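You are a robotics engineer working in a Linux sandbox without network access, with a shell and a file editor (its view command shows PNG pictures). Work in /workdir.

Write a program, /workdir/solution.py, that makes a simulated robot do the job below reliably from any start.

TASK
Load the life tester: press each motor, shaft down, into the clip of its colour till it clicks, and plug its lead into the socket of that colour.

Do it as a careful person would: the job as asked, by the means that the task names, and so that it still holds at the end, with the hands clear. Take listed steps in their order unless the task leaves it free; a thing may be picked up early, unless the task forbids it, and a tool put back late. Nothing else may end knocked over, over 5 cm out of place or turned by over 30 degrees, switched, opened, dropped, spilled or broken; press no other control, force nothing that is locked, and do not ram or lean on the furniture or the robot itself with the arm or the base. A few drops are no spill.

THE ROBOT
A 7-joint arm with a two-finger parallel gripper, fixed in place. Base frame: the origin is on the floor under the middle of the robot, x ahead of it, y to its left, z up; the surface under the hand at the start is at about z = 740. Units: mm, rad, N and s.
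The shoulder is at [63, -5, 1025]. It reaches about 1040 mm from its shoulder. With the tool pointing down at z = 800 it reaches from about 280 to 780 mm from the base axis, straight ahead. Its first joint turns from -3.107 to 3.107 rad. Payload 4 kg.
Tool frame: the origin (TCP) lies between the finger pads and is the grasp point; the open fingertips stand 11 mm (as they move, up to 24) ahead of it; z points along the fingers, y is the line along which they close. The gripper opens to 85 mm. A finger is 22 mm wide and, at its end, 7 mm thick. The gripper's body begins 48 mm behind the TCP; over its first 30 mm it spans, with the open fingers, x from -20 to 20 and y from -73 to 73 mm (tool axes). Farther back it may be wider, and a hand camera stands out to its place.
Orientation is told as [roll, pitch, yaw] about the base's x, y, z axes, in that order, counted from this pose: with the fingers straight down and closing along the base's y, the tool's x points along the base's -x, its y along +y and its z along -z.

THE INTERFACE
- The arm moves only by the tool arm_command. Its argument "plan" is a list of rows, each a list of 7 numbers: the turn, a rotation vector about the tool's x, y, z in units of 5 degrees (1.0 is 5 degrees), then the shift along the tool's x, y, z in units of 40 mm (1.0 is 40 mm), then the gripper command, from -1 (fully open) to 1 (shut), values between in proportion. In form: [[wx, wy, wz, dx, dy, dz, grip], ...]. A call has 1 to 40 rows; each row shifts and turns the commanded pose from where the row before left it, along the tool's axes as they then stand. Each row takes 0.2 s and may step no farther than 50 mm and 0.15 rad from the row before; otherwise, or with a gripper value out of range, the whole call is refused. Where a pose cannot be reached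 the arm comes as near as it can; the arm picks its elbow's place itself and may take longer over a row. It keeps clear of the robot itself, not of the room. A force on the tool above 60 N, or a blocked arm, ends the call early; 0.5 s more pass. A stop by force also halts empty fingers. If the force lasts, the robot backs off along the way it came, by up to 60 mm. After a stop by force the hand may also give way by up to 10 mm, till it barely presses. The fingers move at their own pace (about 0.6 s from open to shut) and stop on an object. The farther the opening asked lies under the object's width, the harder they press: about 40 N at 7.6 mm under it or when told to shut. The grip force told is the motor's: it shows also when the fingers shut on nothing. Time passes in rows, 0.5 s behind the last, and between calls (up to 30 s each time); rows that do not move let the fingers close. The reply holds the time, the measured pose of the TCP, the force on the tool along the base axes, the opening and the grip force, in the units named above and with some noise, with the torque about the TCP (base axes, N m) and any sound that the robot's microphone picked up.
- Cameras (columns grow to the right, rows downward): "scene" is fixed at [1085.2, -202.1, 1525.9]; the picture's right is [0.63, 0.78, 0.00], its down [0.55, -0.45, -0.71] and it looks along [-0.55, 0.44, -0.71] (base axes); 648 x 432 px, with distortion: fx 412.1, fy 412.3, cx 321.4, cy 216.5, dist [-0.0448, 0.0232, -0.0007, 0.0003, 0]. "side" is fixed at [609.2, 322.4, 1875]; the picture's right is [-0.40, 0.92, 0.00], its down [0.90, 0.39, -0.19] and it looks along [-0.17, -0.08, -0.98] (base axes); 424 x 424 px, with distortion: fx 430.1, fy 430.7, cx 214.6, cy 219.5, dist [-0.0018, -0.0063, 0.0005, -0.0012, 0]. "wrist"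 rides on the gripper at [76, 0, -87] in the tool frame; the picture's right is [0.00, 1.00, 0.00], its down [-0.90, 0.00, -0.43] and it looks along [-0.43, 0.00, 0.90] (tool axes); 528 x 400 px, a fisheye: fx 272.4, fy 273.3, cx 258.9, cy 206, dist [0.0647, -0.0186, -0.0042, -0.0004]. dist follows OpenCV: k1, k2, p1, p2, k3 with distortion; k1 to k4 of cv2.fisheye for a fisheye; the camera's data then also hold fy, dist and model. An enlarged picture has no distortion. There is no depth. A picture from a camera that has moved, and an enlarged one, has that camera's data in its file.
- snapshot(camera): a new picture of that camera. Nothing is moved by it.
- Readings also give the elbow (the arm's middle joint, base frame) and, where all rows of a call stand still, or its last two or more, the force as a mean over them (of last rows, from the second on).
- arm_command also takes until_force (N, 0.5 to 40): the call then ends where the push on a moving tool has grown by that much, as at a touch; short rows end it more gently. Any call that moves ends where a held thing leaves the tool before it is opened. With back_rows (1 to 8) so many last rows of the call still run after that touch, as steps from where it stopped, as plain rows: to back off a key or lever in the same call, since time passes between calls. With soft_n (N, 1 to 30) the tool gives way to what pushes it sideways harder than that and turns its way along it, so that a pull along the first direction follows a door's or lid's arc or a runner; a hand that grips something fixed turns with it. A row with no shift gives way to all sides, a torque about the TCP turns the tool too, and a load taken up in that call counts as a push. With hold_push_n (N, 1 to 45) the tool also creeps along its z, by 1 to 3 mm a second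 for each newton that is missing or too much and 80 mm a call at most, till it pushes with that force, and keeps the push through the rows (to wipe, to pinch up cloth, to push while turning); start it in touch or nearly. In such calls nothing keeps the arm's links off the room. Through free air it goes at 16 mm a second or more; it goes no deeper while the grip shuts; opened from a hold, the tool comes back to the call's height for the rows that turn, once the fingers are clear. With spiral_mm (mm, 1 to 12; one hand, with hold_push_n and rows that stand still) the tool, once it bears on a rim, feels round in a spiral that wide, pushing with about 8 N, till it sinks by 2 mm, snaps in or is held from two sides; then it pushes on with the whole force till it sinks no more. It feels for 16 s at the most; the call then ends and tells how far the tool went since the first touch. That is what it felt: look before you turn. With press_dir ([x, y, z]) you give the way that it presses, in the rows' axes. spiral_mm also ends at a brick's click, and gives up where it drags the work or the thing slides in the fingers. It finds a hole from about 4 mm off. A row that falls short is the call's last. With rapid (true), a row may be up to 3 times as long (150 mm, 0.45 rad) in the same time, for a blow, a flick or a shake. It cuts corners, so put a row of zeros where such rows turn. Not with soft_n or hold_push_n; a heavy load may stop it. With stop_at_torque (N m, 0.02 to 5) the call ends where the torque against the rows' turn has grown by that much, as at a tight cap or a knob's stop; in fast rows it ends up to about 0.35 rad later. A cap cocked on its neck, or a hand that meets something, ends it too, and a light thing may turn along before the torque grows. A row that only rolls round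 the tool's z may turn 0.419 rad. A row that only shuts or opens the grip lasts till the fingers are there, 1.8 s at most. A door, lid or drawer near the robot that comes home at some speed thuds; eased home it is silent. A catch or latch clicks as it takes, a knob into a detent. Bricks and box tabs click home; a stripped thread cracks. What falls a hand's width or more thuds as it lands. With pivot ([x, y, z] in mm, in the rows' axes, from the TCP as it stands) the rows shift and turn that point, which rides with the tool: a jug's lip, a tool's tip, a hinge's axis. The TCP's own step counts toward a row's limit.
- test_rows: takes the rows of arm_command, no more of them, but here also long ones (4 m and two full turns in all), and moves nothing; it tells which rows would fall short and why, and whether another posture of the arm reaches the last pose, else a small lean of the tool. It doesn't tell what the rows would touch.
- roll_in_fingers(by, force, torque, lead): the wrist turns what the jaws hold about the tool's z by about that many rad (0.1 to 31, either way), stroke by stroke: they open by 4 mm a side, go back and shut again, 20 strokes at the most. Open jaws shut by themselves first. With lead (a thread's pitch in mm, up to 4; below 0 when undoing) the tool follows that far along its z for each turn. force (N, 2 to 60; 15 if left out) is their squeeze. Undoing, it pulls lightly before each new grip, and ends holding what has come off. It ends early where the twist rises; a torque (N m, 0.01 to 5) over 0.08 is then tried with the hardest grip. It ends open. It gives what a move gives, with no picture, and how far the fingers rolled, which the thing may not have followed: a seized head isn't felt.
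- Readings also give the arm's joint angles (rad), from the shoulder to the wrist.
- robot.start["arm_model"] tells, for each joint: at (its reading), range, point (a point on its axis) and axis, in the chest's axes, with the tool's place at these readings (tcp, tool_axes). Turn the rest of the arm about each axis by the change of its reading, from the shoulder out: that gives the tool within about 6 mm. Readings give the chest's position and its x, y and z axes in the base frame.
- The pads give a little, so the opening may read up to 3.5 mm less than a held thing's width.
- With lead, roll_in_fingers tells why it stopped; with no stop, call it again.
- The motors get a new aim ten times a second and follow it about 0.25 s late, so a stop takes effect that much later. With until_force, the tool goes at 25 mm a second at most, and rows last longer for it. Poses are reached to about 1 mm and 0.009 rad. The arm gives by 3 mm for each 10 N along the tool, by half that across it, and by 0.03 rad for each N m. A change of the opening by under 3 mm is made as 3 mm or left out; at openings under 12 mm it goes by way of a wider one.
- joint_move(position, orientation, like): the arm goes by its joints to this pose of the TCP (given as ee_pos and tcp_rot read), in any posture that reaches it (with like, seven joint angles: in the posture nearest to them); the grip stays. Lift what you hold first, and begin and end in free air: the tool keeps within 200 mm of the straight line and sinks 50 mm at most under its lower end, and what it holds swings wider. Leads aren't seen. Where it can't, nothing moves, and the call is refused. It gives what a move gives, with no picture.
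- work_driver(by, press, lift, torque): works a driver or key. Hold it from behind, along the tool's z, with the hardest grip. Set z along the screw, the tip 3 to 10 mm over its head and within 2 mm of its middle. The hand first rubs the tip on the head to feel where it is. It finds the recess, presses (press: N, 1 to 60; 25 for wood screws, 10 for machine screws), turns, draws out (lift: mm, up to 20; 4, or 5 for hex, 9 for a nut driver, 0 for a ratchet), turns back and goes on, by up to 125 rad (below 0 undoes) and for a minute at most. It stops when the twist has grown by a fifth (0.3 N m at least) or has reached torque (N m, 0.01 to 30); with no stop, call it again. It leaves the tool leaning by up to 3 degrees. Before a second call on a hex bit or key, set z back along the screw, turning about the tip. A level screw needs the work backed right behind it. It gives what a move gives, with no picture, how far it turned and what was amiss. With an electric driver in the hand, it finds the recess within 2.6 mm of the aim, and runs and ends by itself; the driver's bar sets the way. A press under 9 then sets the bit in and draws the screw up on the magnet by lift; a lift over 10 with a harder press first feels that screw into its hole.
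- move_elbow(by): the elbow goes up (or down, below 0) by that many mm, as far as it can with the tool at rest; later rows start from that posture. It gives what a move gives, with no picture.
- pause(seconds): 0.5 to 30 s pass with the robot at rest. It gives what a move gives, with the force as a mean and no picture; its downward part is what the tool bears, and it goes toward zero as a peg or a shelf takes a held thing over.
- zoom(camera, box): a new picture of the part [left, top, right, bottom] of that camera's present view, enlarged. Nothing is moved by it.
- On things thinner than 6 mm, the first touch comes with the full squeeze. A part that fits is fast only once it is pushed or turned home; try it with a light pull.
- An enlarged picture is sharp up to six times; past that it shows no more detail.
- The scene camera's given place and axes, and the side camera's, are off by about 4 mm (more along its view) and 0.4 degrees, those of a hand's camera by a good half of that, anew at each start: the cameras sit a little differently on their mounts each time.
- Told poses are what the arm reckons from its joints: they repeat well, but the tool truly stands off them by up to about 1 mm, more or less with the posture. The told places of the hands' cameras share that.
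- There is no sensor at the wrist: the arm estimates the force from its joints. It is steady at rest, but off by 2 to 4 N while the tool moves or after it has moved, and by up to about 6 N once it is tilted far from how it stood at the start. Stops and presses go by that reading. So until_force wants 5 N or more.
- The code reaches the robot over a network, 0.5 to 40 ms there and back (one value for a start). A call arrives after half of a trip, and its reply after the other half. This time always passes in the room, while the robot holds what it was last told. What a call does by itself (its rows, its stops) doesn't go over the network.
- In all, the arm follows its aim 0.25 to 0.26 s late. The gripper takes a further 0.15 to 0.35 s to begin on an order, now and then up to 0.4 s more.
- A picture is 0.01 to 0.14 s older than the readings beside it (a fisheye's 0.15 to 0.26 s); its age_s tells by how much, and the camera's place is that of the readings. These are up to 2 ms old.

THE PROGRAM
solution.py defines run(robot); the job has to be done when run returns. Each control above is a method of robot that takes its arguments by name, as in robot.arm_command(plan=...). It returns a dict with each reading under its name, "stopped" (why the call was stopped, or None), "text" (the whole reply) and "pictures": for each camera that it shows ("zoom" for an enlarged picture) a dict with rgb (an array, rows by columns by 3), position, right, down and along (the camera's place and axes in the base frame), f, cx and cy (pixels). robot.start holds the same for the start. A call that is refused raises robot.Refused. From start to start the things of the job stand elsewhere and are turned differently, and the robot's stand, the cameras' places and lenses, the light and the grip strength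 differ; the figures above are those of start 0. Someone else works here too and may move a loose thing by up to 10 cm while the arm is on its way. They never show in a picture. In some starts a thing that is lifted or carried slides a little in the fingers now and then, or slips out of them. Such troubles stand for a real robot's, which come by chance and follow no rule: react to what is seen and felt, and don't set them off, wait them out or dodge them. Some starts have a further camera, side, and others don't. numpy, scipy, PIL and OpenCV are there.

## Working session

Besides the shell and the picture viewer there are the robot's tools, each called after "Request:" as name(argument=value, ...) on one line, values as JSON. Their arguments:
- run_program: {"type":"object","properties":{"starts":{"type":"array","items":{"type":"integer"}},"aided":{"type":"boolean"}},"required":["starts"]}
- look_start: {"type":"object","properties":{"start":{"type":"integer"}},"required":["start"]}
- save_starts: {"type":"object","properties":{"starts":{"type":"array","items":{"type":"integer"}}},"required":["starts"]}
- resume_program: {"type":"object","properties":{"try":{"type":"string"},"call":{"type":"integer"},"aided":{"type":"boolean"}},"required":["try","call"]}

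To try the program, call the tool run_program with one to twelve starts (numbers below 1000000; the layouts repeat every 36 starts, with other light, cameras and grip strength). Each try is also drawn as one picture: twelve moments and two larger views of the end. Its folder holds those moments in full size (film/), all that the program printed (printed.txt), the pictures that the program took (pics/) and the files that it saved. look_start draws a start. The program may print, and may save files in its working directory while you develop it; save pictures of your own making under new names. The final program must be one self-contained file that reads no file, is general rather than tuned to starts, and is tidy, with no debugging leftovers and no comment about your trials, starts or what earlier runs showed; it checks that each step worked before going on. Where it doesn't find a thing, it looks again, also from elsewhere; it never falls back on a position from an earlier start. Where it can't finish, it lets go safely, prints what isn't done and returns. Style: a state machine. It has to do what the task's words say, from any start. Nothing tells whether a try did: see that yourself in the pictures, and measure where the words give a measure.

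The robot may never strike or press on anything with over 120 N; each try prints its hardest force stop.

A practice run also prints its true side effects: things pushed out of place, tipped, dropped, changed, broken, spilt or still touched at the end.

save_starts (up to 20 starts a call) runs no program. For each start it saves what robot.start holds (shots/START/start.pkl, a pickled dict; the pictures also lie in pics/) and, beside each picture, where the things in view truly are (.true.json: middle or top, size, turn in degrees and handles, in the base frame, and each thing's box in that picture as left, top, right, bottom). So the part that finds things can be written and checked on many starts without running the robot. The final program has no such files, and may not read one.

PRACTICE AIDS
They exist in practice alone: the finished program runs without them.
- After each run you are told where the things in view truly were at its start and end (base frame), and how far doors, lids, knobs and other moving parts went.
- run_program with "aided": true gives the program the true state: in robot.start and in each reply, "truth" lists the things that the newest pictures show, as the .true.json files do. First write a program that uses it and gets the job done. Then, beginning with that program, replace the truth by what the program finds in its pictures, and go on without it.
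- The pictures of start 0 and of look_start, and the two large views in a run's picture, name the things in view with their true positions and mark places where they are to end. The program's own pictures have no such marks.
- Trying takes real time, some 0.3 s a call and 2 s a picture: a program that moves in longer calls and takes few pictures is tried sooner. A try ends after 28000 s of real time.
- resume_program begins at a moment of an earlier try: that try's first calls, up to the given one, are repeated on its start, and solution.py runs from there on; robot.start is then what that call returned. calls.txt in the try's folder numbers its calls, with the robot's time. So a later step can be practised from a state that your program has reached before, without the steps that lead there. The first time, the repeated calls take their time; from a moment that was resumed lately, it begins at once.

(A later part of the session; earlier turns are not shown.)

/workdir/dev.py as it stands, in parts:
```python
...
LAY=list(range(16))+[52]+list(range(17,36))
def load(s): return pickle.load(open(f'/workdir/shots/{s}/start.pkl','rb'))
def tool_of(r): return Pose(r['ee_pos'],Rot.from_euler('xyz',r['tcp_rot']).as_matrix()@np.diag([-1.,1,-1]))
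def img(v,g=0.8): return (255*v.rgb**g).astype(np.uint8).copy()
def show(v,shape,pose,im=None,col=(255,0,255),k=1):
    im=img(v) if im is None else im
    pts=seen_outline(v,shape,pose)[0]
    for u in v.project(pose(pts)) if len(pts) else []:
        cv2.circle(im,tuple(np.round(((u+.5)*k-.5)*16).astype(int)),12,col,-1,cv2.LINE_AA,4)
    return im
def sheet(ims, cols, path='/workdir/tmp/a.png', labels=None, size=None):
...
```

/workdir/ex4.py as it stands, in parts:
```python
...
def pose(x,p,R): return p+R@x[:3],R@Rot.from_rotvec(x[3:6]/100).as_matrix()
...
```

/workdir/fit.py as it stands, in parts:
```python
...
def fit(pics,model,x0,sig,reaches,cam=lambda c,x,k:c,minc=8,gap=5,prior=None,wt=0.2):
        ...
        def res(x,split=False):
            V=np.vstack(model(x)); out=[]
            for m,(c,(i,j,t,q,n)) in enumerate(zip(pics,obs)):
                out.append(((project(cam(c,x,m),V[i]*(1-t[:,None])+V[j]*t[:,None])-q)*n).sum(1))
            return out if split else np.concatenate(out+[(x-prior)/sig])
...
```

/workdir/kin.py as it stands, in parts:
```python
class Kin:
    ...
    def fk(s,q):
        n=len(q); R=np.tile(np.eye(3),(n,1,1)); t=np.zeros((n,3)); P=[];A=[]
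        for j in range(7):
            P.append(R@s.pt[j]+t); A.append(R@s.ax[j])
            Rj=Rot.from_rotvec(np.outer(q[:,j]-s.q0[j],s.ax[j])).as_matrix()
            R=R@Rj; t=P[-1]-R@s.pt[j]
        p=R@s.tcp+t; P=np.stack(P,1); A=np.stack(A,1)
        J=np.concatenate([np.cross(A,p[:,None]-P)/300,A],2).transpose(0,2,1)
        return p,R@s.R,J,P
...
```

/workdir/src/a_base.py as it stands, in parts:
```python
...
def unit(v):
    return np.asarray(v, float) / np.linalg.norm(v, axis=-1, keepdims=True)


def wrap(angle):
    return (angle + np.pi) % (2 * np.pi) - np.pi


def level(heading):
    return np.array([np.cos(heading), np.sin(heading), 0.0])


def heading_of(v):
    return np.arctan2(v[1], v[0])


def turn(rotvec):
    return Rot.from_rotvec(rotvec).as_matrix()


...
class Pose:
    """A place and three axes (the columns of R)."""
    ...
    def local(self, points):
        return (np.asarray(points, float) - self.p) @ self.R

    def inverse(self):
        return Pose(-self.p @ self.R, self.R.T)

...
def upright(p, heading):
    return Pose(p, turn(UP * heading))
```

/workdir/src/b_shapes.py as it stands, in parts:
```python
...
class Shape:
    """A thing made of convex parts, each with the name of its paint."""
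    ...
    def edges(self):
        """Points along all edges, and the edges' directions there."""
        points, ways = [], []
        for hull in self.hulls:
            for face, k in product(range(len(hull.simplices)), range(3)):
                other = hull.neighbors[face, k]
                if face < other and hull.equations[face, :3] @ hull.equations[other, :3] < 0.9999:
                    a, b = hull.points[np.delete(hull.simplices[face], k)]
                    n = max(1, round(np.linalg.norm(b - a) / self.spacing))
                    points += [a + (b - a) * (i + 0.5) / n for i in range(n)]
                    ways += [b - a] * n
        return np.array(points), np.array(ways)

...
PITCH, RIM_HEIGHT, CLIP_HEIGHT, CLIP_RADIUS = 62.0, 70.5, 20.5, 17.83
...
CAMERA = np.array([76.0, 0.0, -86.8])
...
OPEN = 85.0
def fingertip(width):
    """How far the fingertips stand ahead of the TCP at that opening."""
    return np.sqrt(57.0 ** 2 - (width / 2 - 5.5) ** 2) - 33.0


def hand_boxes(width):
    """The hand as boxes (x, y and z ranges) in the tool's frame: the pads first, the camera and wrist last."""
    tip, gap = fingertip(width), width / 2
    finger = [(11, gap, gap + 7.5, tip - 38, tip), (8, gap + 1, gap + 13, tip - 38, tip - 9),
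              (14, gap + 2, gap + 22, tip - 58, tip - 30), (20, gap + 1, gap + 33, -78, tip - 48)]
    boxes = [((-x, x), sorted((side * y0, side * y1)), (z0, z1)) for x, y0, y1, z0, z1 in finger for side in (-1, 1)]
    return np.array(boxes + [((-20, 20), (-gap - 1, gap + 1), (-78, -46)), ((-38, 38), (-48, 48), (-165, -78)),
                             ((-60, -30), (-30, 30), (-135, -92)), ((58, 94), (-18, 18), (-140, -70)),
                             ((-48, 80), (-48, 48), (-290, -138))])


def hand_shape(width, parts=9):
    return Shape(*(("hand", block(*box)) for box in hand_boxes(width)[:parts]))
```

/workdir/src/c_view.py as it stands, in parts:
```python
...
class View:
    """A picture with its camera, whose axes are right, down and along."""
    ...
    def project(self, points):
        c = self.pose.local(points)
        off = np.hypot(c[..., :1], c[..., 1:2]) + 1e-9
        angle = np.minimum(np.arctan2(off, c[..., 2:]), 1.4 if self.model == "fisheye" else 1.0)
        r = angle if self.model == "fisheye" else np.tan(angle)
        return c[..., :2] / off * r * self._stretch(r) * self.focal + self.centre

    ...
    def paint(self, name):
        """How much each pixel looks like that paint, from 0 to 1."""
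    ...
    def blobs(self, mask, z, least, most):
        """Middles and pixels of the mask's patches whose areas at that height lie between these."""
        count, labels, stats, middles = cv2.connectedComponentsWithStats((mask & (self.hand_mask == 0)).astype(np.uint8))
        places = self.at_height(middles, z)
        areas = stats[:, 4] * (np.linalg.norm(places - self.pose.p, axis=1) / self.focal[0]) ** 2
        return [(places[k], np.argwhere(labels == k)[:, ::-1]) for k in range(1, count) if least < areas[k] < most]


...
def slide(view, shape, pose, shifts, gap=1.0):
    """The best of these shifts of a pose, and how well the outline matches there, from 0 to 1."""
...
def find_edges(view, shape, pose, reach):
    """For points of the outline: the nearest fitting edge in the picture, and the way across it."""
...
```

View /workdir/tmp/a.png

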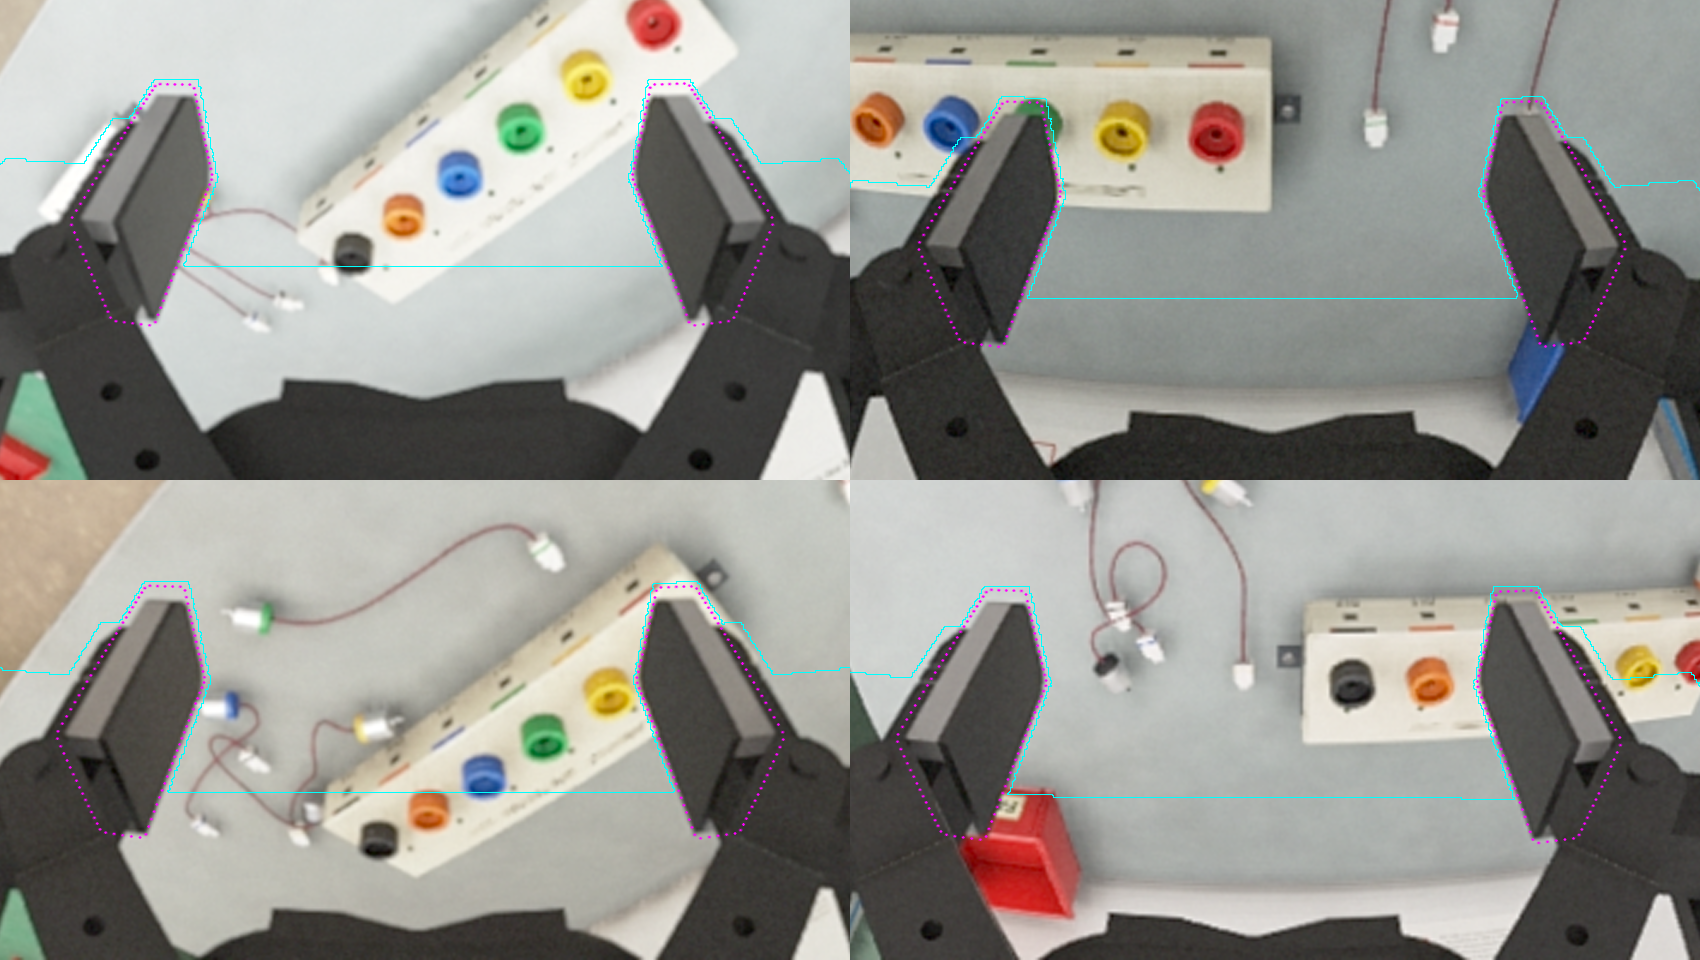

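```bash
cd /workdir && cat > t3.py <<'E'
exec(open('dev.py').read())
D=[]
for s in LAY:
    st=load(s); T=tool_of(st); D.append((s,T,View(st['pictures']['wrist'],T(CAMERA))))
def mk(s,th,hw,L,th2):
    x=np.linspace(-hw,hw,7); tip=10.4
    side=np.r_[np.c_[x,tip-s*(x/hw)**2],[[-hw,tip-L],[hw,tip-L]]]
    t=np.r_[[th]*7,th2,th2]
    return Shape(*(("hand",np.r_[np.c_[side[:,0],0*t+k*42.5,side[:,1]],np.c_[side[:,0],k*(42.5+t),side[:,1]]]) for k in(-1,1)),spacing=1.0)
G=np.array(list(product(np.arange(-7,7.1,1),np.arange(-7,7.1,1),[-4,0,4])))
pads=mk(2.5,6.5,11,37.5,7)
P0=[slide(v,pads,T,G@v.pose.R.T)[0] for s,T,v in D]
def ev(par,n=36):
    pads=mk(*par); R=[fit(v,pads,p,[3,3,3,.001,.001,.001],[2,1,.7,.5]) for (s,T,v),p in list(zip(D,P0))[:n]]
    X=np.array([T.local(r[0].p) for (s,T,v),r in zip(D,R)]); res=[]
    for (s,T,v),r in zip(D,R):
        pts,e,nn,f=find_edges(v,pads,r[0],.7); m=((v.project(r[0](pts))-e)*nn).sum(1); res.append(np.mean(f/(1+(m/.4)**2)))
    return np.mean(res),X,R
par=np.array([2.5,6.5,11,37.5,7]); best=ev(par,12)[0]
for step in (.8,.4,.2):
    for it in range(2):
        for k in range(5):
            for sg in (1,-1):
                q=par.copy(); q[k]+=sg*step; sc=ev(q,12)[0]
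                if sc>best: best,par=sc,q; break
    print(best,par)
sc,X,R=ev(par); print(X.mean(0),X.std(0),[round(r[1],2) for r in R]); print(X[:4])
ims=[]
for k in (0,1,17,4):
    s,T,v=D[k]; im=cv2.resize(img(v,.6),None,fx=3,fy=3,interpolation=cv2.INTER_CUBIC); show(v,mk(*par),R[k][0],im,k=3); ims.append(im[680:1080,350:1200])
sheet(ims,2)
E
time python t3.py
```

```text
0.4076103902177732 [ 1.7  5.7 11.  37.5  7.8]
0.4076103902177732 [ 1.7  5.7 11.  37.5  7.8]
0.4136311438762769 [ 1.9  5.9 11.  37.5  7.4]
[1.22 0.17 1.19] [1.61 1.3  2.36] [0.52, 0.54, 0.55, 0.54, 0.47, 0.53, 0.54, 0.53, 0.53, 0.52, 0.54, 0.53, 0.52, 0.54, 0.49, 0.51, 0.52, 0.52, 0.53, 0.55, 0.53, 0.52, 0.53, 0.53, 0.52, 0.53, 0.53, 0.51, 0.52, 0.53, 0.54, 0.5, 0.52, 0.53, 0.53, 0.5]
[[ 3.05 -0.25  3.47]
 [ 0.59 -0.1   0.34]
 [ 1.37 -0.17 -2.26]
 [ 0.97 -2.19 -2.21]]
real	0m8.553s
user	0m8.343s
sys	0m0.500s
```

View /workdir/tmp/a.png

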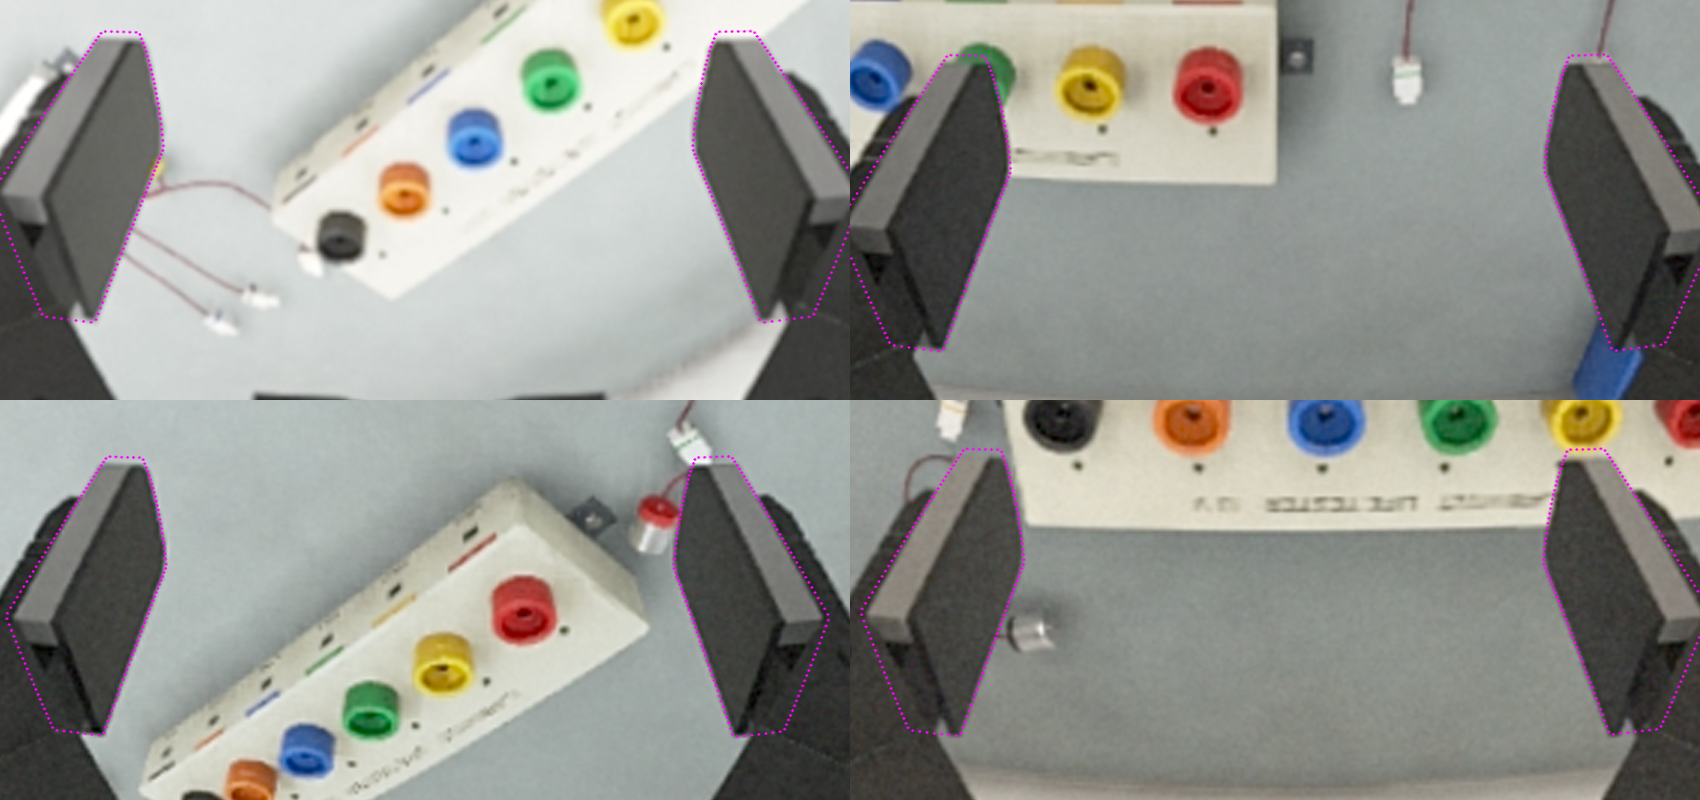

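```bash
cd /workdir && python - <<'E'
import re
s=open('t3.py').read()
a=s.index('def mk'); b=s.index('G=np')
s=s[:a]+'''def mk(s,th,hw,L,th2,s2,x2):
    x=np.array([-hw,-x2,0,x2,hw]); tip=10.4
    side=np.r_[np.c_[x,tip-np.array([s,s2,0,s2,s])],[[-hw,tip-L],[hw,tip-L]]]
    t=np.r_[[th]*5,th2,th2]
    return Shape(*(("hand",np.r_[np.c_[side[:,0],0*t+k*42.5,side[:,1]],np.c_[side[:,0],k*(42.5+t),side[:,1]]]) for k in(-1,1)),spacing=1.0)
'''+s[b:]
s=s.replace('mk(2.5,6.5,11,37.5,7)','mk(4,6.5,11,37.5,7,.7,8)').replace('np.array([2.5,6.5,11,37.5,7])','np.array([4,6.3,11,37.5,6.8,.7,8])').replace('range(5):','range(7):').replace('(.8,.4,.2)','(1.2,.8,.4,.2,.1)').replace('range(2)','range(3)')
open('t3.py','w').write(s)
E
time python t3.py
```

```text
0.4635253215997334 [ 4.   6.3 11.  37.5  4.4  0.7  8. ]
0.47508311782331 [ 4.   6.3 11.  37.5  5.2  0.7  8.8]
0.47508311782331 [ 4.   6.3 11.  37.5  5.2  0.7  8.8]
0.48192938609303765 [ 4.   6.3 11.  37.3  5.4  0.5  8.6]
0.48192999259152763 [ 4.   6.3 11.  37.3  5.5  0.5  8.6]
[1.2  0.16 1.07] [1.61 1.3  2.38] [0.6, 0.61, 0.6, 0.6, 0.52, 0.6, 0.62, 0.62, 0.62, 0.61, 0.62, 0.59, 0.57, 0.62, 0.55, 0.55, 0.56, 0.61, 0.57, 0.62, 0.6, 0.6, 0.61, 0.58, 0.55, 0.59, 0.62, 0.58, 0.59, 0.6, 0.58, 0.56, 0.58, 0.61, 0.61, 0.55]
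[[ 3.02 -0.25  3.38]
 [ 0.57 -0.09  0.23]
 [ 1.35 -0.18 -2.4 ]
 [ 0.95 -2.19 -2.35]]
real	0m27.240s
user	0m26.820s
sys	0m0.531s
```

View /workdir/tmp/a.png

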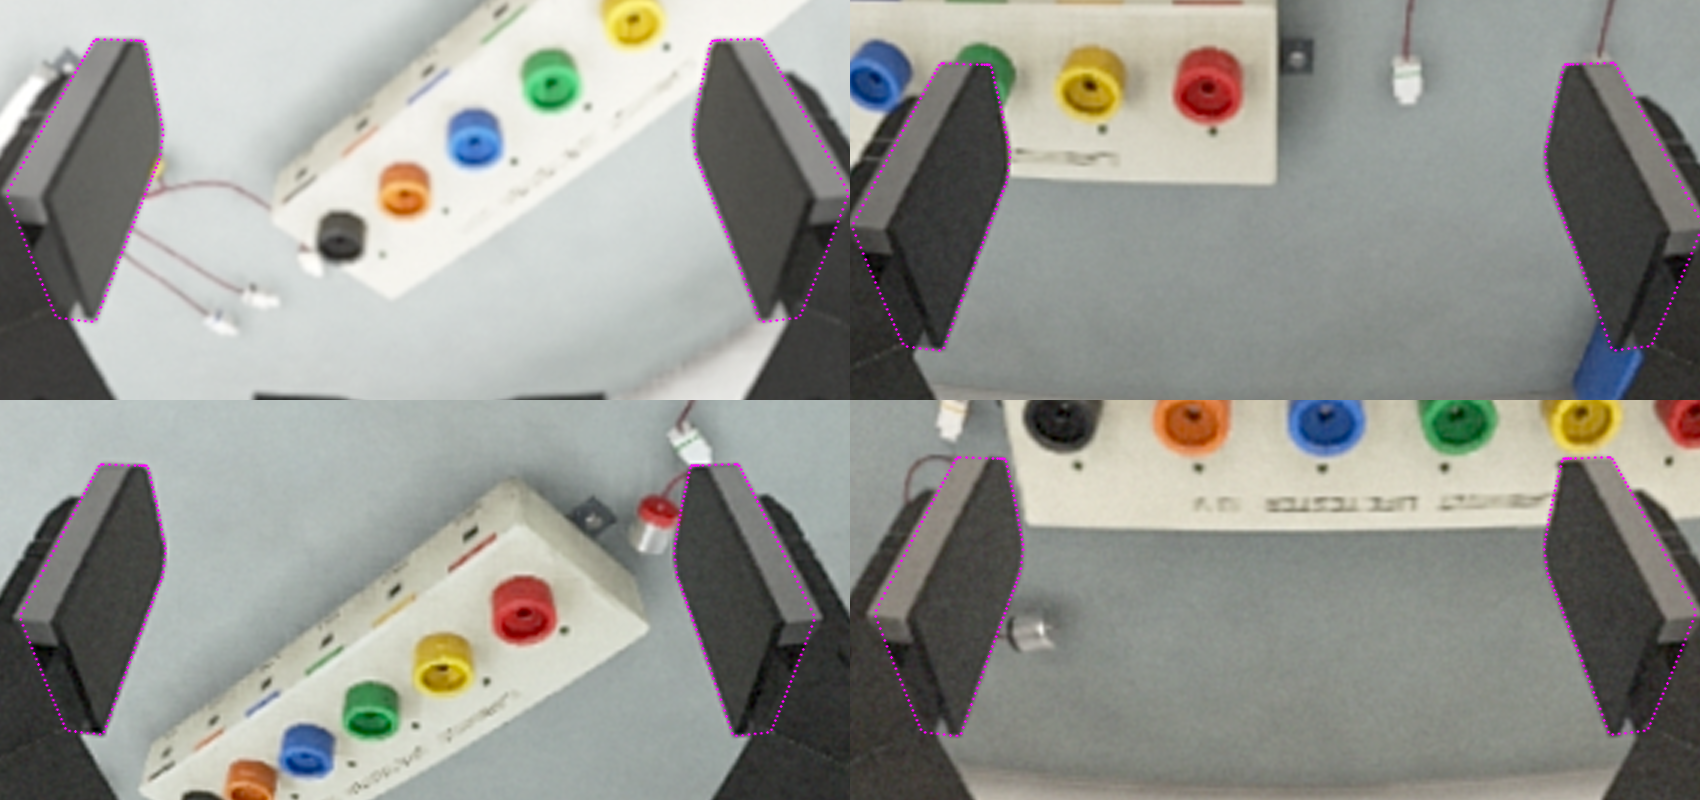

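```bash
cd /workdir && python - <<'E'
s=open('src/b_shapes.py').read()
s=s.replace("- 33.0","- 32.5")
a=s.index('def hand_shape')
s=s[:a]+'''def pads_shape(width):
    side = [(-11, -37.3), (-11, -4), (-8.6, -0.5), (0, 0), (8.6, -0.5), (11, -4), (11, -37.3)]
    pad = np.array([(x, width / 2 + y, fingertip(width) + z) for x, z in side for y in (0, 6.3)])
    return Shape(("hand", pad), ("hand", pad * [1, -1, 1]), spacing=1.0)

'''
s=s.replace("(20, gap + 1, gap + 33, -78, tip - 48)]","(20, gap + 1, gap + 33, -78, tip - 50)]").replace("((-20, 20), (-gap - 1, gap + 1), (-78, -46))","((-20, 20), (-gap - 1, gap + 1), (-78, min(tip - 66, -48)))")
open('src/b_shapes.py','w').write(s)
E
cat > t4.py <<'E'
exec(open('dev.py').read())
L=pickle.load(open('runs/013_start0/log.pkl','rb')); ims=[]
st=load(0); T=tool_of(st); v=View(st['pictures']['wrist'],T(CAMERA)); pads=pads_shape(OPEN)
G=np.array(list(product(np.arange(-7,7.1,1),np.arange(-7,7.1,1),[-4,0,4])))
p,sh=fit(v,pads,slide(v,pads,T,G@v.pose.R.T)[0],[3,3,3,.001,.001,.001],[2,1,.7,.5]); cam=CAMERA-T.local(p.p); print(cam,sh,v.centre)
for t,r in L:
    if 'ee_pos' in r: last=r
    if t=='zoom':
        T=tool_of(last); v=View(r['pictures']['zoom'],T(cam)); pads=pads_shape(last['width'])
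        p,sh=fit(v,pads,T,[1,1,1,.001,.001,.001],[2,1,.7,.5]); print(last['width'],T.local(p.p),round(sh,2),v.centre)
        im=show(v,pads,T); m=View(r['pictures']['zoom'],T(cam),T,last['width']).hand_mask
        im[cv2.morphologyEx(m,cv2.MORPH_GRADIENT,np.ones((2,2)))>0]=(0,255,255); ims.append(im)
sheet([ims[k] for k in (0,2,3,4,6,8)],3)
E
python t4.py
```

```text
[ 72.99   0.25 -89.73] 0.6023622047244095 [258.9 206. ]
24.3 [-1.56 -0.05  2.  ] 0.35 [252.1 145. ]
24.7 [-1.44 -0.21  1.7 ] 0.29 [260.6 145.3]
40.3 [-0.13  0.16 -0.14] 0.64 [257.8 314.3]
32.3 [-0.55  0.16 -0.37] 0.87 [263.2 118.8]
14.8 [-0.6  -0.24 -0.51] 0.3 [276.9 -48.6]
15.2 [-2.28  0.33  2.19] 0.39 [267.4 -78.5]
15.2 [-2.14  0.39  3.39] 0.38 [267.3 -56.5]
14.8 [-0.37  0.12  0.08] 0.24 [275.1   3.8]
23.6 [ 0.5   0.25 -1.14] 0.6 [267.3 122.1]
23.6 [0. 0. 0.] 0.0 [269.8 461.9]
```

View /workdir/tmp/a.png

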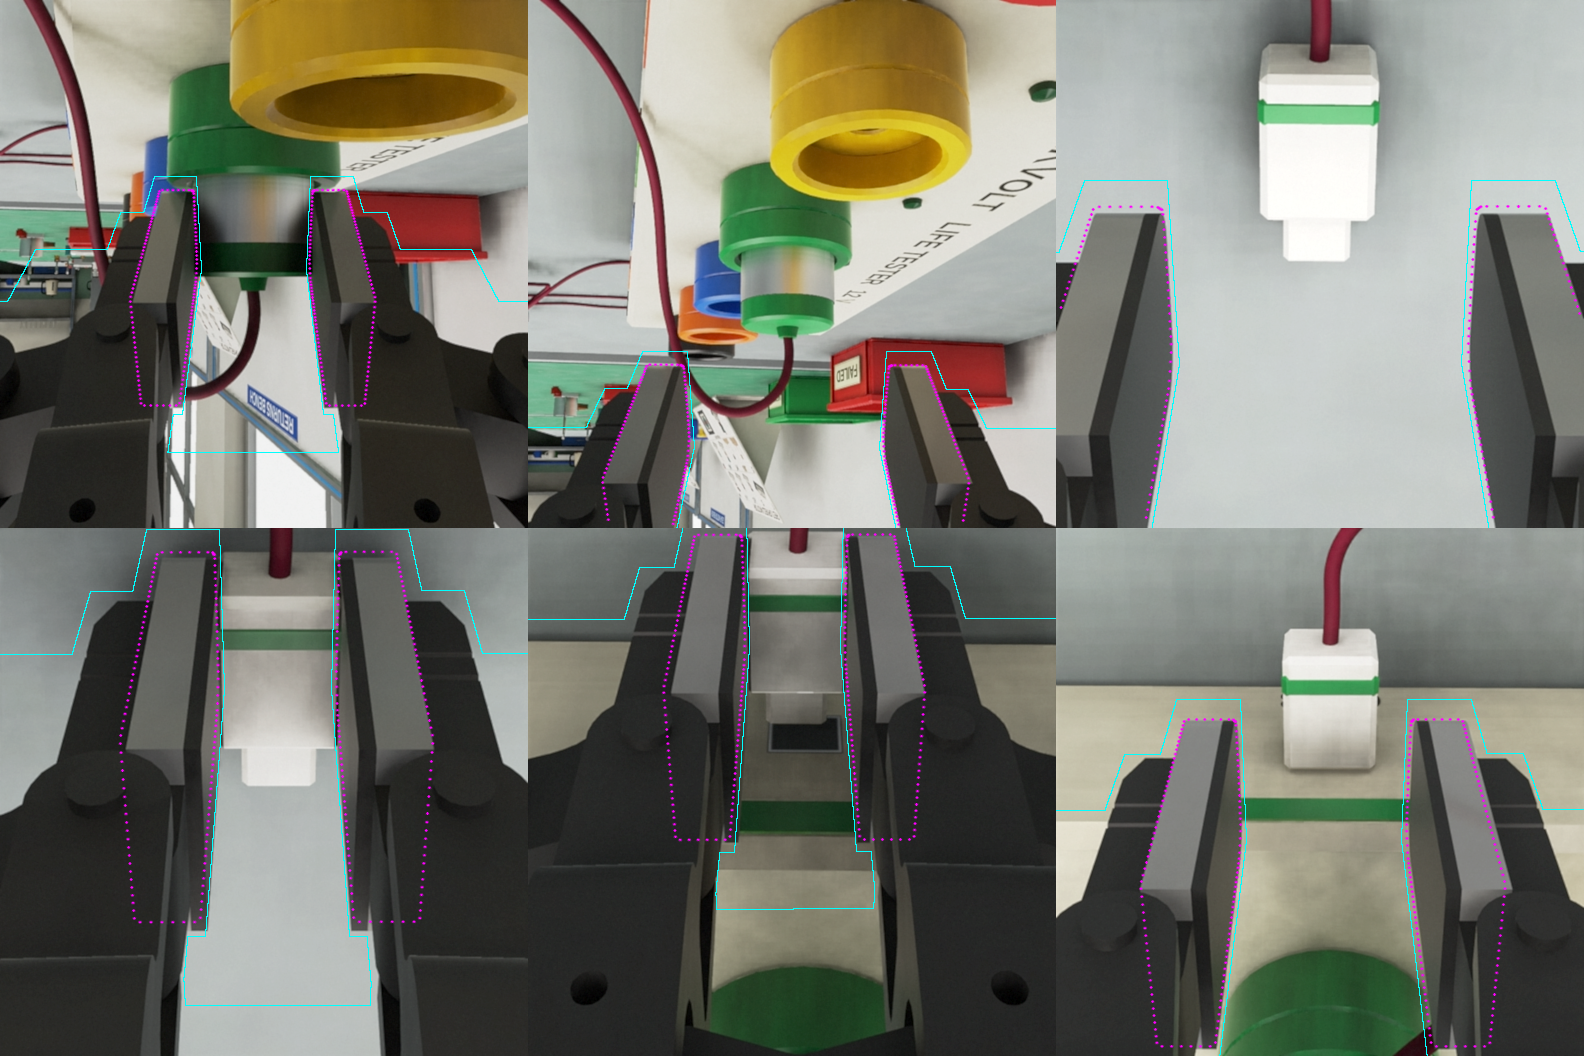

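```bash
cd /workdir && python - <<'E'
s=open('src/b_shapes.py').read()
s=s.replace("np.sqrt(57.0 ** 2 - (width / 2 - 5.5) ** 2) - 32.5","24 - 13 * ((width - 11) / 74) ** 2")
open('src/b_shapes.py','w').write(s)
E
cat > src/d_find.py <<'E'

# ---------------------------------------------------------------- finding things

def grid(xs, ys=(0,), zs=(0,)):
    return np.array(list(product(xs, ys, zs)), float)


def camera_place(view, tool):
    """Where the hand's camera sits in the tool's frame, judged by the open fingers in its picture."""
    pads, steps = pads_shape(OPEN), np.arange(-8, 8.1)
    rough, _ = slide(view, pads, tool, grid(steps, steps, (-4, 0, 4)) @ view.pose.R.T)
    seen, share = fit(view, pads, rough, (3, 3, 3, 0, 0, 0), (2, 1, 0.7, 0.5))
    return CAMERA - tool.local(seen.p) if share > 0.4 else None


def clip_row(view):
    """The clips that stand in a row in this view: the row's direction, and their places by colour."""
    marks = [(colour, place) for colour in COLOURS
             for place, _ in view.blobs(view.paint(colour) > 0.5, BENCH + RIM_HEIGHT - 8, 450, 1900)]
    best, row = 2.0, None
    for (colour_a, a), (colour_b, b) in combinations(marks, 2):
        span = np.linalg.norm(b - a)
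        steps = round(span / PITCH)
        if colour_a == colour_b or not 1 <= steps <= 5 or abs(span - steps * PITCH) > 12:
            continue
        members, score = {}, 0.0
        for colour, place in marks:
            k = round((place - a) @ (b - a) / span ** 2 * steps)
            miss = np.linalg.norm(place - a - (b - a) * k / steps)
            if 0 <= k <= steps and miss < 10 and colour not in members:
                members[colour] = place
                score += 1 - miss / 30
        if score > best:
            best, row = score, (unit(b - a), members)
    return row


def rough_tester(row):
    """The pose of the middle of a row of clips, facing the robot."""
    along, members = row
    middle = np.mean(list(members.values()), 0)
    back = np.cross(along, UP)
    return upright([*middle[:2], BENCH + RIM_HEIGHT], heading_of(back * np.sign(back @ middle)))

E
cat > t5.py <<'E'
exec(open('dev.py').read())
import matplotlib; 
E
cat > t5.py <<'E'
exec(open('dev.py').read())
out={}
for s in LAY:
    st=load(s); line=[]; best=None
    for cam,p in st['pictures'].items():
        v=View(p,tool=tool_of(st) if cam=='wrist' else None); r=clip_row(v)
        if r:
            T=rough_tester(r); o=sorted(r[1],key=lambda c:-T.local(r[1][c])[1]); line.append(f"{cam}:{''.join(c[0] if c!='black' else 'k' for c in o)}")
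            if best is None or len(r[1])>best[0]: best=(len(r[1]),T)
    T=best[1]; things={}
    for f in glob.glob(f'shots/{s}/pics/*.true.json'):
        for t in json.load(open(f))['things']:
            if t['name']!='motor lead': things[t['name']]=t
    out[s]=(T,things); print(s,T.p[:2].round(),round(T.heading,2),line)
M=np.array([T.local(t['centre']) for T,th in out.values() for n,t in th.items() if 'motor' in n]); print(len(M),M.min(0),M.max(0))
Pl=np.array([T.local(t['centre']) for T,th in out.values() for n,t in th.items() if 'plug' in n]); print(Pl.min(0),Pl.max(0))
im=np.full((800,1500,3),255,np.uint8); f=lambda p:(int(750-p[1]),int(300-p[0]))
cv2.rectangle(im,f((-40,190)),f((45,-190)),(0,0,0))
for p in M: cv2.circle(im,f(p),5,(255,0,0),-1)
for p in Pl: cv2.circle(im,f(p),3,(0,0,255),-1)
for T,_ in out.values(): cv2.circle(im,f(T.local([0,0,0]).clip(-490,900)),4,(0,160,0),-1)
sheet([im],1,size=1100)
E
python t5.py
```

```text
0 [600. 313.] 0.78 ['scene:rygbok', 'wrist:rygbok', 'side:rygbok']
1 [601.  -4.] -0.01 ['scene:rygbok', 'wrist:rybok', 'side:rygbok']
2 [497. 481.] 0.79 ['scene:rygbok', 'wrist:ygbok', 'side:rygbok']
3 [601. -86.] -0.0 ['scene:rygbok', 'wrist:rok', 'side:rygbok']
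4 [ 601. -203.] 0.0 ['scene:rygbok', 'wrist:rygbok', 'side:rygbok']
5 [633. -64.] 0.0 ['scene:rygbok', 'wrist:rygbok', 'side:rygbok']
6 [ 598. -302.] 0.0 ['scene:rygbok', 'wrist:ygbok', 'side:rygbok']
7 [ 601. -208.] -0.02 ['scene:rygbok', 'wrist:gbok', 'side:rygbok']
8 [ 606. -311.] -0.0 ['scene:rygbok', 'wrist:krygbo', 'side:ygbok']
9 [600. 107.] 0.0 ['scene:rygbok', 'wrist:rygbok', 'side:rygbok']
10 [633. 363.] 0.79 ['scene:rygbok', 'side:rygbok']
11 [ 530. -295.] 0.01 ['scene:rygbok', 'wrist:rygbok', 'side:rygbok']
12 [ 546. -357.] -0.01 ['scene:rygbok', 'wrist:rygbok', 'side:rygbok']
13 [ 548. -202.] 0.0 ['scene:rygbok', 'wrist:rygbok', 'side:rygbok']
14 [ 604. -199.] -0.01 ['scene:rygbok', 'wrist:rygbok', 'side:rygbok']
15 [ 564. -279.] -0.78 ['scene:rygbok', 'wrist:rygbo', 'side:rygbok']
52 [ 702. -101.] 0.0 ['scene:rygbok', 'wrist:ygbok', 'side:rygbok']
17 [561. 359.] 0.78 ['scene:rygbok', 'wrist:rygb', 'side:rygbok']
18 [ 603. -245.] -0.0 ['scene:rygbok', 'wrist:rygbok', 'side:rygbok']
19 [ 600. -193.] -0.01 ['scene:rygbok', 'wrist:rygbok', 'side:rygbok']
20 [ 604. -246.] -0.0 ['scene:rygbok', 'wrist:ygbok', 'side:rygbok']
21 [495. 425.] 0.78 ['scene:rygbok', 'wrist:rygbok', 'side:rygbok']
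22 [ 600. -195.] 0.0 ['scene:rygbok', 'wrist:rygbok', 'side:rygbok']
23 [669. 250.] 0.78 ['scene:rygbok', 'wrist:rygbok', 'side:rygbok']
24 [ 549. -233.] -0.02 ['scene:rygbok', 'wrist:rygbok', 'side:rygbok']
25 [ 597. -144.] 0.01 ['scene:rygbok', 'wrist:rbok', 'side:rygbok']
26 [596.   5.] 0.0 ['scene:rygbok', 'wrist:rygbok', 'side:rygbok']
27 [ 602. -262.] -0.0 ['scene:rygbok', 'wrist:gbok', 'side:ryo']
28 [ 553. -251.] -0.0 ['scene:rygbok', 'wrist:rygbok', 'side:rygbok']
29 [ 608. -199.] 0.0 ['scene:rygbok', 'wrist:rgbok', 'side:rygbok']
30 [633. 353.] 0.79 ['scene:rygbok', 'wrist:ygbo', 'side:rygbok']
31 [ 563. -197.] -0.0 ['scene:rygbok', 'wrist:rygbok', 'side:rygbok']
32 [549. 144.] 0.0 ['scene:rygbok', 'wrist:ryk', 'side:rygbo']
33 [ 574. -352.] -0.79 ['scene:rygbok', 'wrist:rygbok', 'side:rygbok']
34 [ 665. -207.] -0.0 ['scene:rygbok', 'wrist:rygbk', 'side:rygbok']
35 [ 601. -253.] -0.0 ['scene:rygbok', 'wrist:rygbok', 'side:rygbok']
180 [-282.34 -481.39  -58.5 ] [190.85 488.5  -56.5 ]
[-354.52 -432.04 -212.5 ] [224.63 504.13 -61.5 ]
```

View /workdir/tmp/a.png

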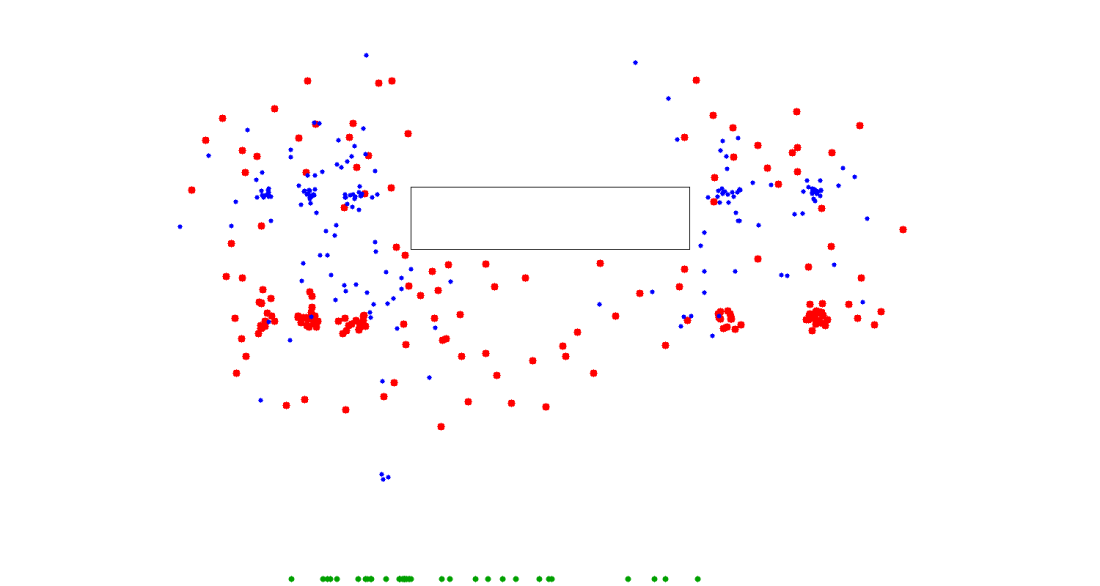

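```bash
cd /workdir && ls runs/013_start0 runs/013_start0/pics | head -40; df -h /workdir | tail -1; cat > src/e_arm.py <<'E'

# ---------------------------------------------------------------- the arm

# A station is a pose of the tool as (x, y, z, heading, roll, tilt). The heading is that of the camera's
# side, and the tilt swings the fingers from straight down toward it. A path is a list of stations.
FLIP = np.diag([1.0, -1.0, -1.0])
TRAVEL_HEIGHT = 930.0
SPARE = 0.12


def axes_at(stations):
    return Rot.from_euler("ZXY", np.asarray(stations)[..., 3:] * [1, 1, -1]).as_matrix() @ FLIP


def pose_at(station):
    return Pose(station[:3], axes_at(station))


def station_of(pose, near=0.0):
    heading, roll, pitch = Rot.from_matrix(pose.R @ FLIP).as_euler("ZXY")
    return np.array([*pose.p, near + wrap(heading - near), roll, -pitch])


def station_with(point, angles, held):
    """The station with these angles that brings a point of the tool's frame to this place."""
    station = np.array([0, 0, 0, *angles], float)
    station[:3] = point - axes_at(station) @ held
    return station


def shifted(station, by):
    return station + [*by, 0, 0, 0]


def drawn_back(station, by):
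    return shifted(station, -by * axes_at(station)[:, 2])


def at_height(station, z):
    return shifted(station, UP * (z - station[2]))


def steps_between(a, b, step, angle):
    gap = np.abs(b - a)
    return max(1, int(np.ceil(max(np.linalg.norm(gap[..., :3], axis=-1).max() / step,
                                  np.linalg.norm(gap[..., 3:], axis=-1).max() / angle))))


def tool_in(reply):
    return Pose(reply["ee_pos"], Rot.from_euler("xyz", reply["tcp_rot"]).as_matrix() * [-1, 1, -1])


class Joints:
    """The arm's kinematics, for many postures at once."""

    def __init__(self, start):
        model, chest = start["arm_model"], Pose(start["chest position"], np.array(start["chest axes"]).T)
        self.zero, (self.low, self.high) = np.array(model["at"]), np.array(model["range"]).T
        self.points, self.axes = chest(model["point"]), unit(np.array(model["axis"]) @ chest.R.T)
        self.tool = Pose(chest(model["tcp"]), tool_in(start).R)

    def forward(self, q):
        R, shift, points, axes = np.eye(3)[None], np.zeros((len(q), 3)), [], []
        for point, axis, angles in zip(self.points, self.axes, (q - self.zero).T):
            points.append(R @ point + shift)
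            axes.append(R @ axis + 0 * shift)
            R = R @ turn(np.outer(angles, axis))
            shift = points[-1] - R @ point
        return R @ self.tool.p + shift, R @ self.tool.R, np.stack(points, 1), np.stack(axes, 1)

    def follow(self, q, stations, rounds):
        """The postures that the least joint motion leads to, and what each has to spare to its limits."""
        aim = axes_at(stations)
        for _ in range(rounds):
            p, R, points, axes = self.forward(q)
            miss = np.hstack([(stations[:, :3] - p) / 300, Rot.from_matrix(aim @ R.transpose(0, 2, 1)).as_rotvec()])
            Jt = np.concatenate([np.cross(axes, p[:, None] - points) / 300, axes], 2)
            move = (Jt @ np.linalg.solve(Jt.transpose(0, 2, 1) @ Jt + 1e-3 * np.eye(6), miss[..., None]))[..., 0]
            q = np.clip(q + move / np.maximum(1, 2 * np.abs(move).max(1, keepdims=True)), self.low, self.high)
        off_base = (np.linalg.norm(points[:, 5, :2], axis=1) - 170) / 200
        spare = np.minimum(np.minimum(q - self.low, self.high - q).min(1), off_base)
        return q, spare - 30 * np.linalg.norm(miss, axis=1)

    def seeds(self, stations):
        bearing = np.arctan2(stations[:, 1], stations[:, 0] - self.points[1, 0])
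        twist = wrap(stations[:, 3] - bearing)
        twists = [np.clip(twist, -2.8, 2.8), np.where(np.abs(twist) > 2, -np.sign(twist) * 2.8, twist)]
        return np.array([np.stack(np.broadcast_arrays(bearing + swing / 2, 0.8, swing, 1.3, -0.6 * swing, 1.1, roll), 1)
                         for swing in (0, -0.55, 0.55, -1.1, 1.1) for roll in twists])

    def rate(self, paths, posture=None):
        """For each path: the least that the joints have to spare, and the posture to begin in."""
        paths = np.array(paths)
        first = self.seeds(paths[:, 0]) if posture is None else np.tile(posture, (1, len(paths), 1))
        many = np.tile(paths, (len(first), 1, 1))
        first, spare = self.follow(first.reshape(-1, 7), many[:, 0], 20)
        q = first.copy()
        for k in range(paths.shape[1] - 1):
            n = steps_between(paths[:, k], paths[:, k + 1], 100, 0.3)
            for share in np.arange(1, n + 1) / n:
                live = spare > -0.1
                if live.any():
                    q[live], now = self.follow(q[live], many[live, k] * (1 - share) + many[live, k + 1] * share, 4)
                    spare[live] = np.minimum(spare[live], now)
        spare, first = spare.reshape(-1, len(paths)), first.reshape(-1, len(paths), 7)
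        best = (np.minimum(spare, 0.45) - 0.05 * np.abs(first[..., 2])).argmax(0), np.arange(len(paths))
        return spare[best], first[best]


class Arm:
    """Moves the robot, keeps its newest readings and takes its pictures."""

    def __init__(self, robot):
        self.robot, self.joints = robot, Joints(robot.start)
        self.wrist, self.camera = View(robot.start["pictures"]["wrist"]), CAMERA
        self.opening, self.clicked = OPEN, False
        self.note(robot.start)
        self.aim = self.tool

    def note(self, reply):
        self.tool, self.posture = tool_in(reply), np.array(reply["joint angles"])
        self.width, self.force = reply["width"], np.array(reply.get("mean force", reply["ft_force"]))
        text = reply.get("text", "")
        self.clicked |= any(line.startswith("heard") and ("snap" in line or "click" in line) for line in text.split("\n"))
        if "now the measured one" in text:
            self.aim = self.tool
        return not reply.get("stopped") and "out of reach" not in text

    def row(self, to):
        step = self.aim.inverse() * to
        self.aim = to
        turned = Rot.from_matrix(step.R).as_rotvec()
        return [*(turned / np.radians(5)).tolist(), *(step.p / 40).tolist(), 1 - 2 * self.opening / OPEN]

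    def move(self, *path, step=40.0, angle=0.12, rest=0, **options):
        """Goes along the path and tells whether it came to its end."""
        stations = [station_of(self.aim, path[0][3])]
        for to in path:
            stations += list(np.linspace(stations[-1], to, steps_between(stations[-1], to, step, angle) + 1)[1:])
        stations = stations[1:] + stations[-1:] * rest
        for k in range(0, len(stations), 40):
            if not self.note(self.robot.arm_command(plan=[self.row(pose_at(s)) for s in stations[k:k + 40]], **options)):
                return False
        return True

    def stay(self, rows=1, **options):
        return self.note(self.robot.arm_command(plan=[self.row(self.aim)] * rows, **options))

    def grip(self, opening):
        self.opening = opening
        self.stay()

    @property
    def station(self):
        return station_of(self.aim)

    def rise(self, z=TRAVEL_HEIGHT):
        return self.aim.p[2] > z - 2 or self.move(at_height(self.station, z), until_force=10)

    def travel(self, station, posture, splits=2):
        """Goes by the joints, high over the bench, and tells whether it got there."""
        pose = pose_at(station)
        try:
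            reply = self.robot.joint_move(position=pose.p.tolist(), like=posture.tolist(),
                                          orientation=Rot.from_matrix(pose.R * [-1, 1, -1]).as_euler("xyz").tolist())
        except self.robot.Refused:
            between = (self.posture + posture)[None] / 2
            p, R, _, _ = self.joints.forward(between)
            halfway = at_height(station_of(Pose(p[0], R[0])), max(p[0, 2], TRAVEL_HEIGHT + 70))
            between, _ = self.joints.follow(between, halfway[None], 10)
            return splits > 0 and self.travel(halfway, between[0], splits - 1) and self.travel(station, posture, splits - 1)
        self.aim = pose
        return self.note(reply)

    def zoom(self, point, field):
        """An enlarged picture of the hand's camera that spans about so many mm round a point."""
        self.wrist.pose = self.tool * Pose(self.camera, CAMERA_AXES)
        half = np.clip(self.wrist.focal[0] * np.arctan(field / 2 / np.linalg.norm(point - self.wrist.pose.p)), 40, 150)
        middle = np.clip(self.wrist.project(point), half, self.wrist.size - half)
        box = [int(v) for v in (*(middle - half), *(middle + half))]
        picture = self.robot.zoom(camera="wrist", box=box)["pictures"]["zoom"]
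        return View(picture, self.tool(self.camera), self.tool, self.width)

    def look(self, point, distance, field, side=0.0):
        """A picture of a point from about straight above, with the camera's side turned so far from outward."""
        outward, options = heading_of(point), []
        for slant, off_axis, swing in product((0, 0.15, 0.3, 0.5, -0.15), (0.2, 0.42), (0, -1.2, 1.2, -2.3, 2.3)):
            ray = unit(level(outward) * np.tan(slant) - UP)
            heading = outward + side + swing
            angles = (heading, np.arcsin(ray @ level(heading + np.pi / 2)),
                      np.arcsin(ray @ level(heading)) + 0.44 - off_axis)
            station = station_with(point - ray * distance, angles, self.camera)
            options.append((3 * abs(slant) + 0.15 * abs(swing) + 0.3 * off_axis,
                            at_height(station, max(station[2], TRAVEL_HEIGHT))))
        spare, postures = self.joints.rate([[station] for _, station in options])
        self.rise()
        for k in np.argsort([cost for cost, _ in options] + 20 * np.maximum(SPARE + 0.08 - spare, 0))[:3]:
            if self.travel(options[k][1], postures[k]):
                break
        self.stay()
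        return self.zoom(point, field)

E
cat > src/z_log.py <<'E'

import pickle as _pk, time as _tm
class _Spy:
    def __init__(s,r): s.r=r; s.start=r.start; s.Refused=r.Refused; s.log=[('start',{},_strip(r.start))]
    def __getattr__(s,name):
        def call(**kw):
            try: out=getattr(s.r,name)(**kw)
            except s.r.Refused as e:
                s.log.append((name,kw,'REFUSED '+str(e))); raise
            s.log.append((name,kw,_strip(out))); return out
        return call
def _strip(r):
    r=dict(r)
    if 'pictures' in r: r['pictures']={k:dict(p,rgb=cv2.imencode('.png',np.asarray(p['rgb'],np.uint8))[1]) for k,p in r['pictures'].items()}
    return r
_run=run
def run(robot):
    s=_Spy(robot)
    try: _run(s)
    finally: _pk.dump(s.log,open('log.pkl','wb'))
E
cat > ex6.py <<'E'
def run(robot):
    A=Arm(robot); st=robot.start
    A.camera=camera_place(View(st['pictures']['wrist'],A.tool(CAMERA)),A.tool)
    T=rough_tester(clip_row(View(st['pictures']['scene'])))
    A.look(T.p,330,400)
    for x,y in ((-180,-340),(-180,0),(-180,340),(80,340),(80,-340)):
        A.look(T([x,y,-60]),420,430)
    for t in st['truth']:
        if t['name'].endswith('test motor'): A.look(np.array(t['centre']),290,190)
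E
cat src/[a-e]_*.py ex6.py src/z_log.py > solution.py
```

```text
runs/013_start0:
calls.txt
film
film.png
log.pkl
log.txt
pics
printed.txt
sh.pkl
solution.py

runs/013_start0/pics:
023_zoom.json
023_zoom.png
050_zoom.json
050_zoom.png
054_zoom.json
054_zoom.png
057_side.json
057_side.png
062_zoom.json
062_zoom.png
065_zoom.json
065_zoom.png
071_zoom.json
071_zoom.png
074_zoom.json
074_zoom.png
092_zoom.json
092_zoom.png
096_zoom.json
096_zoom.png
099_zoom.json
099_zoom.png
/dev/vda        252G  1.7G   80G   3% /
```

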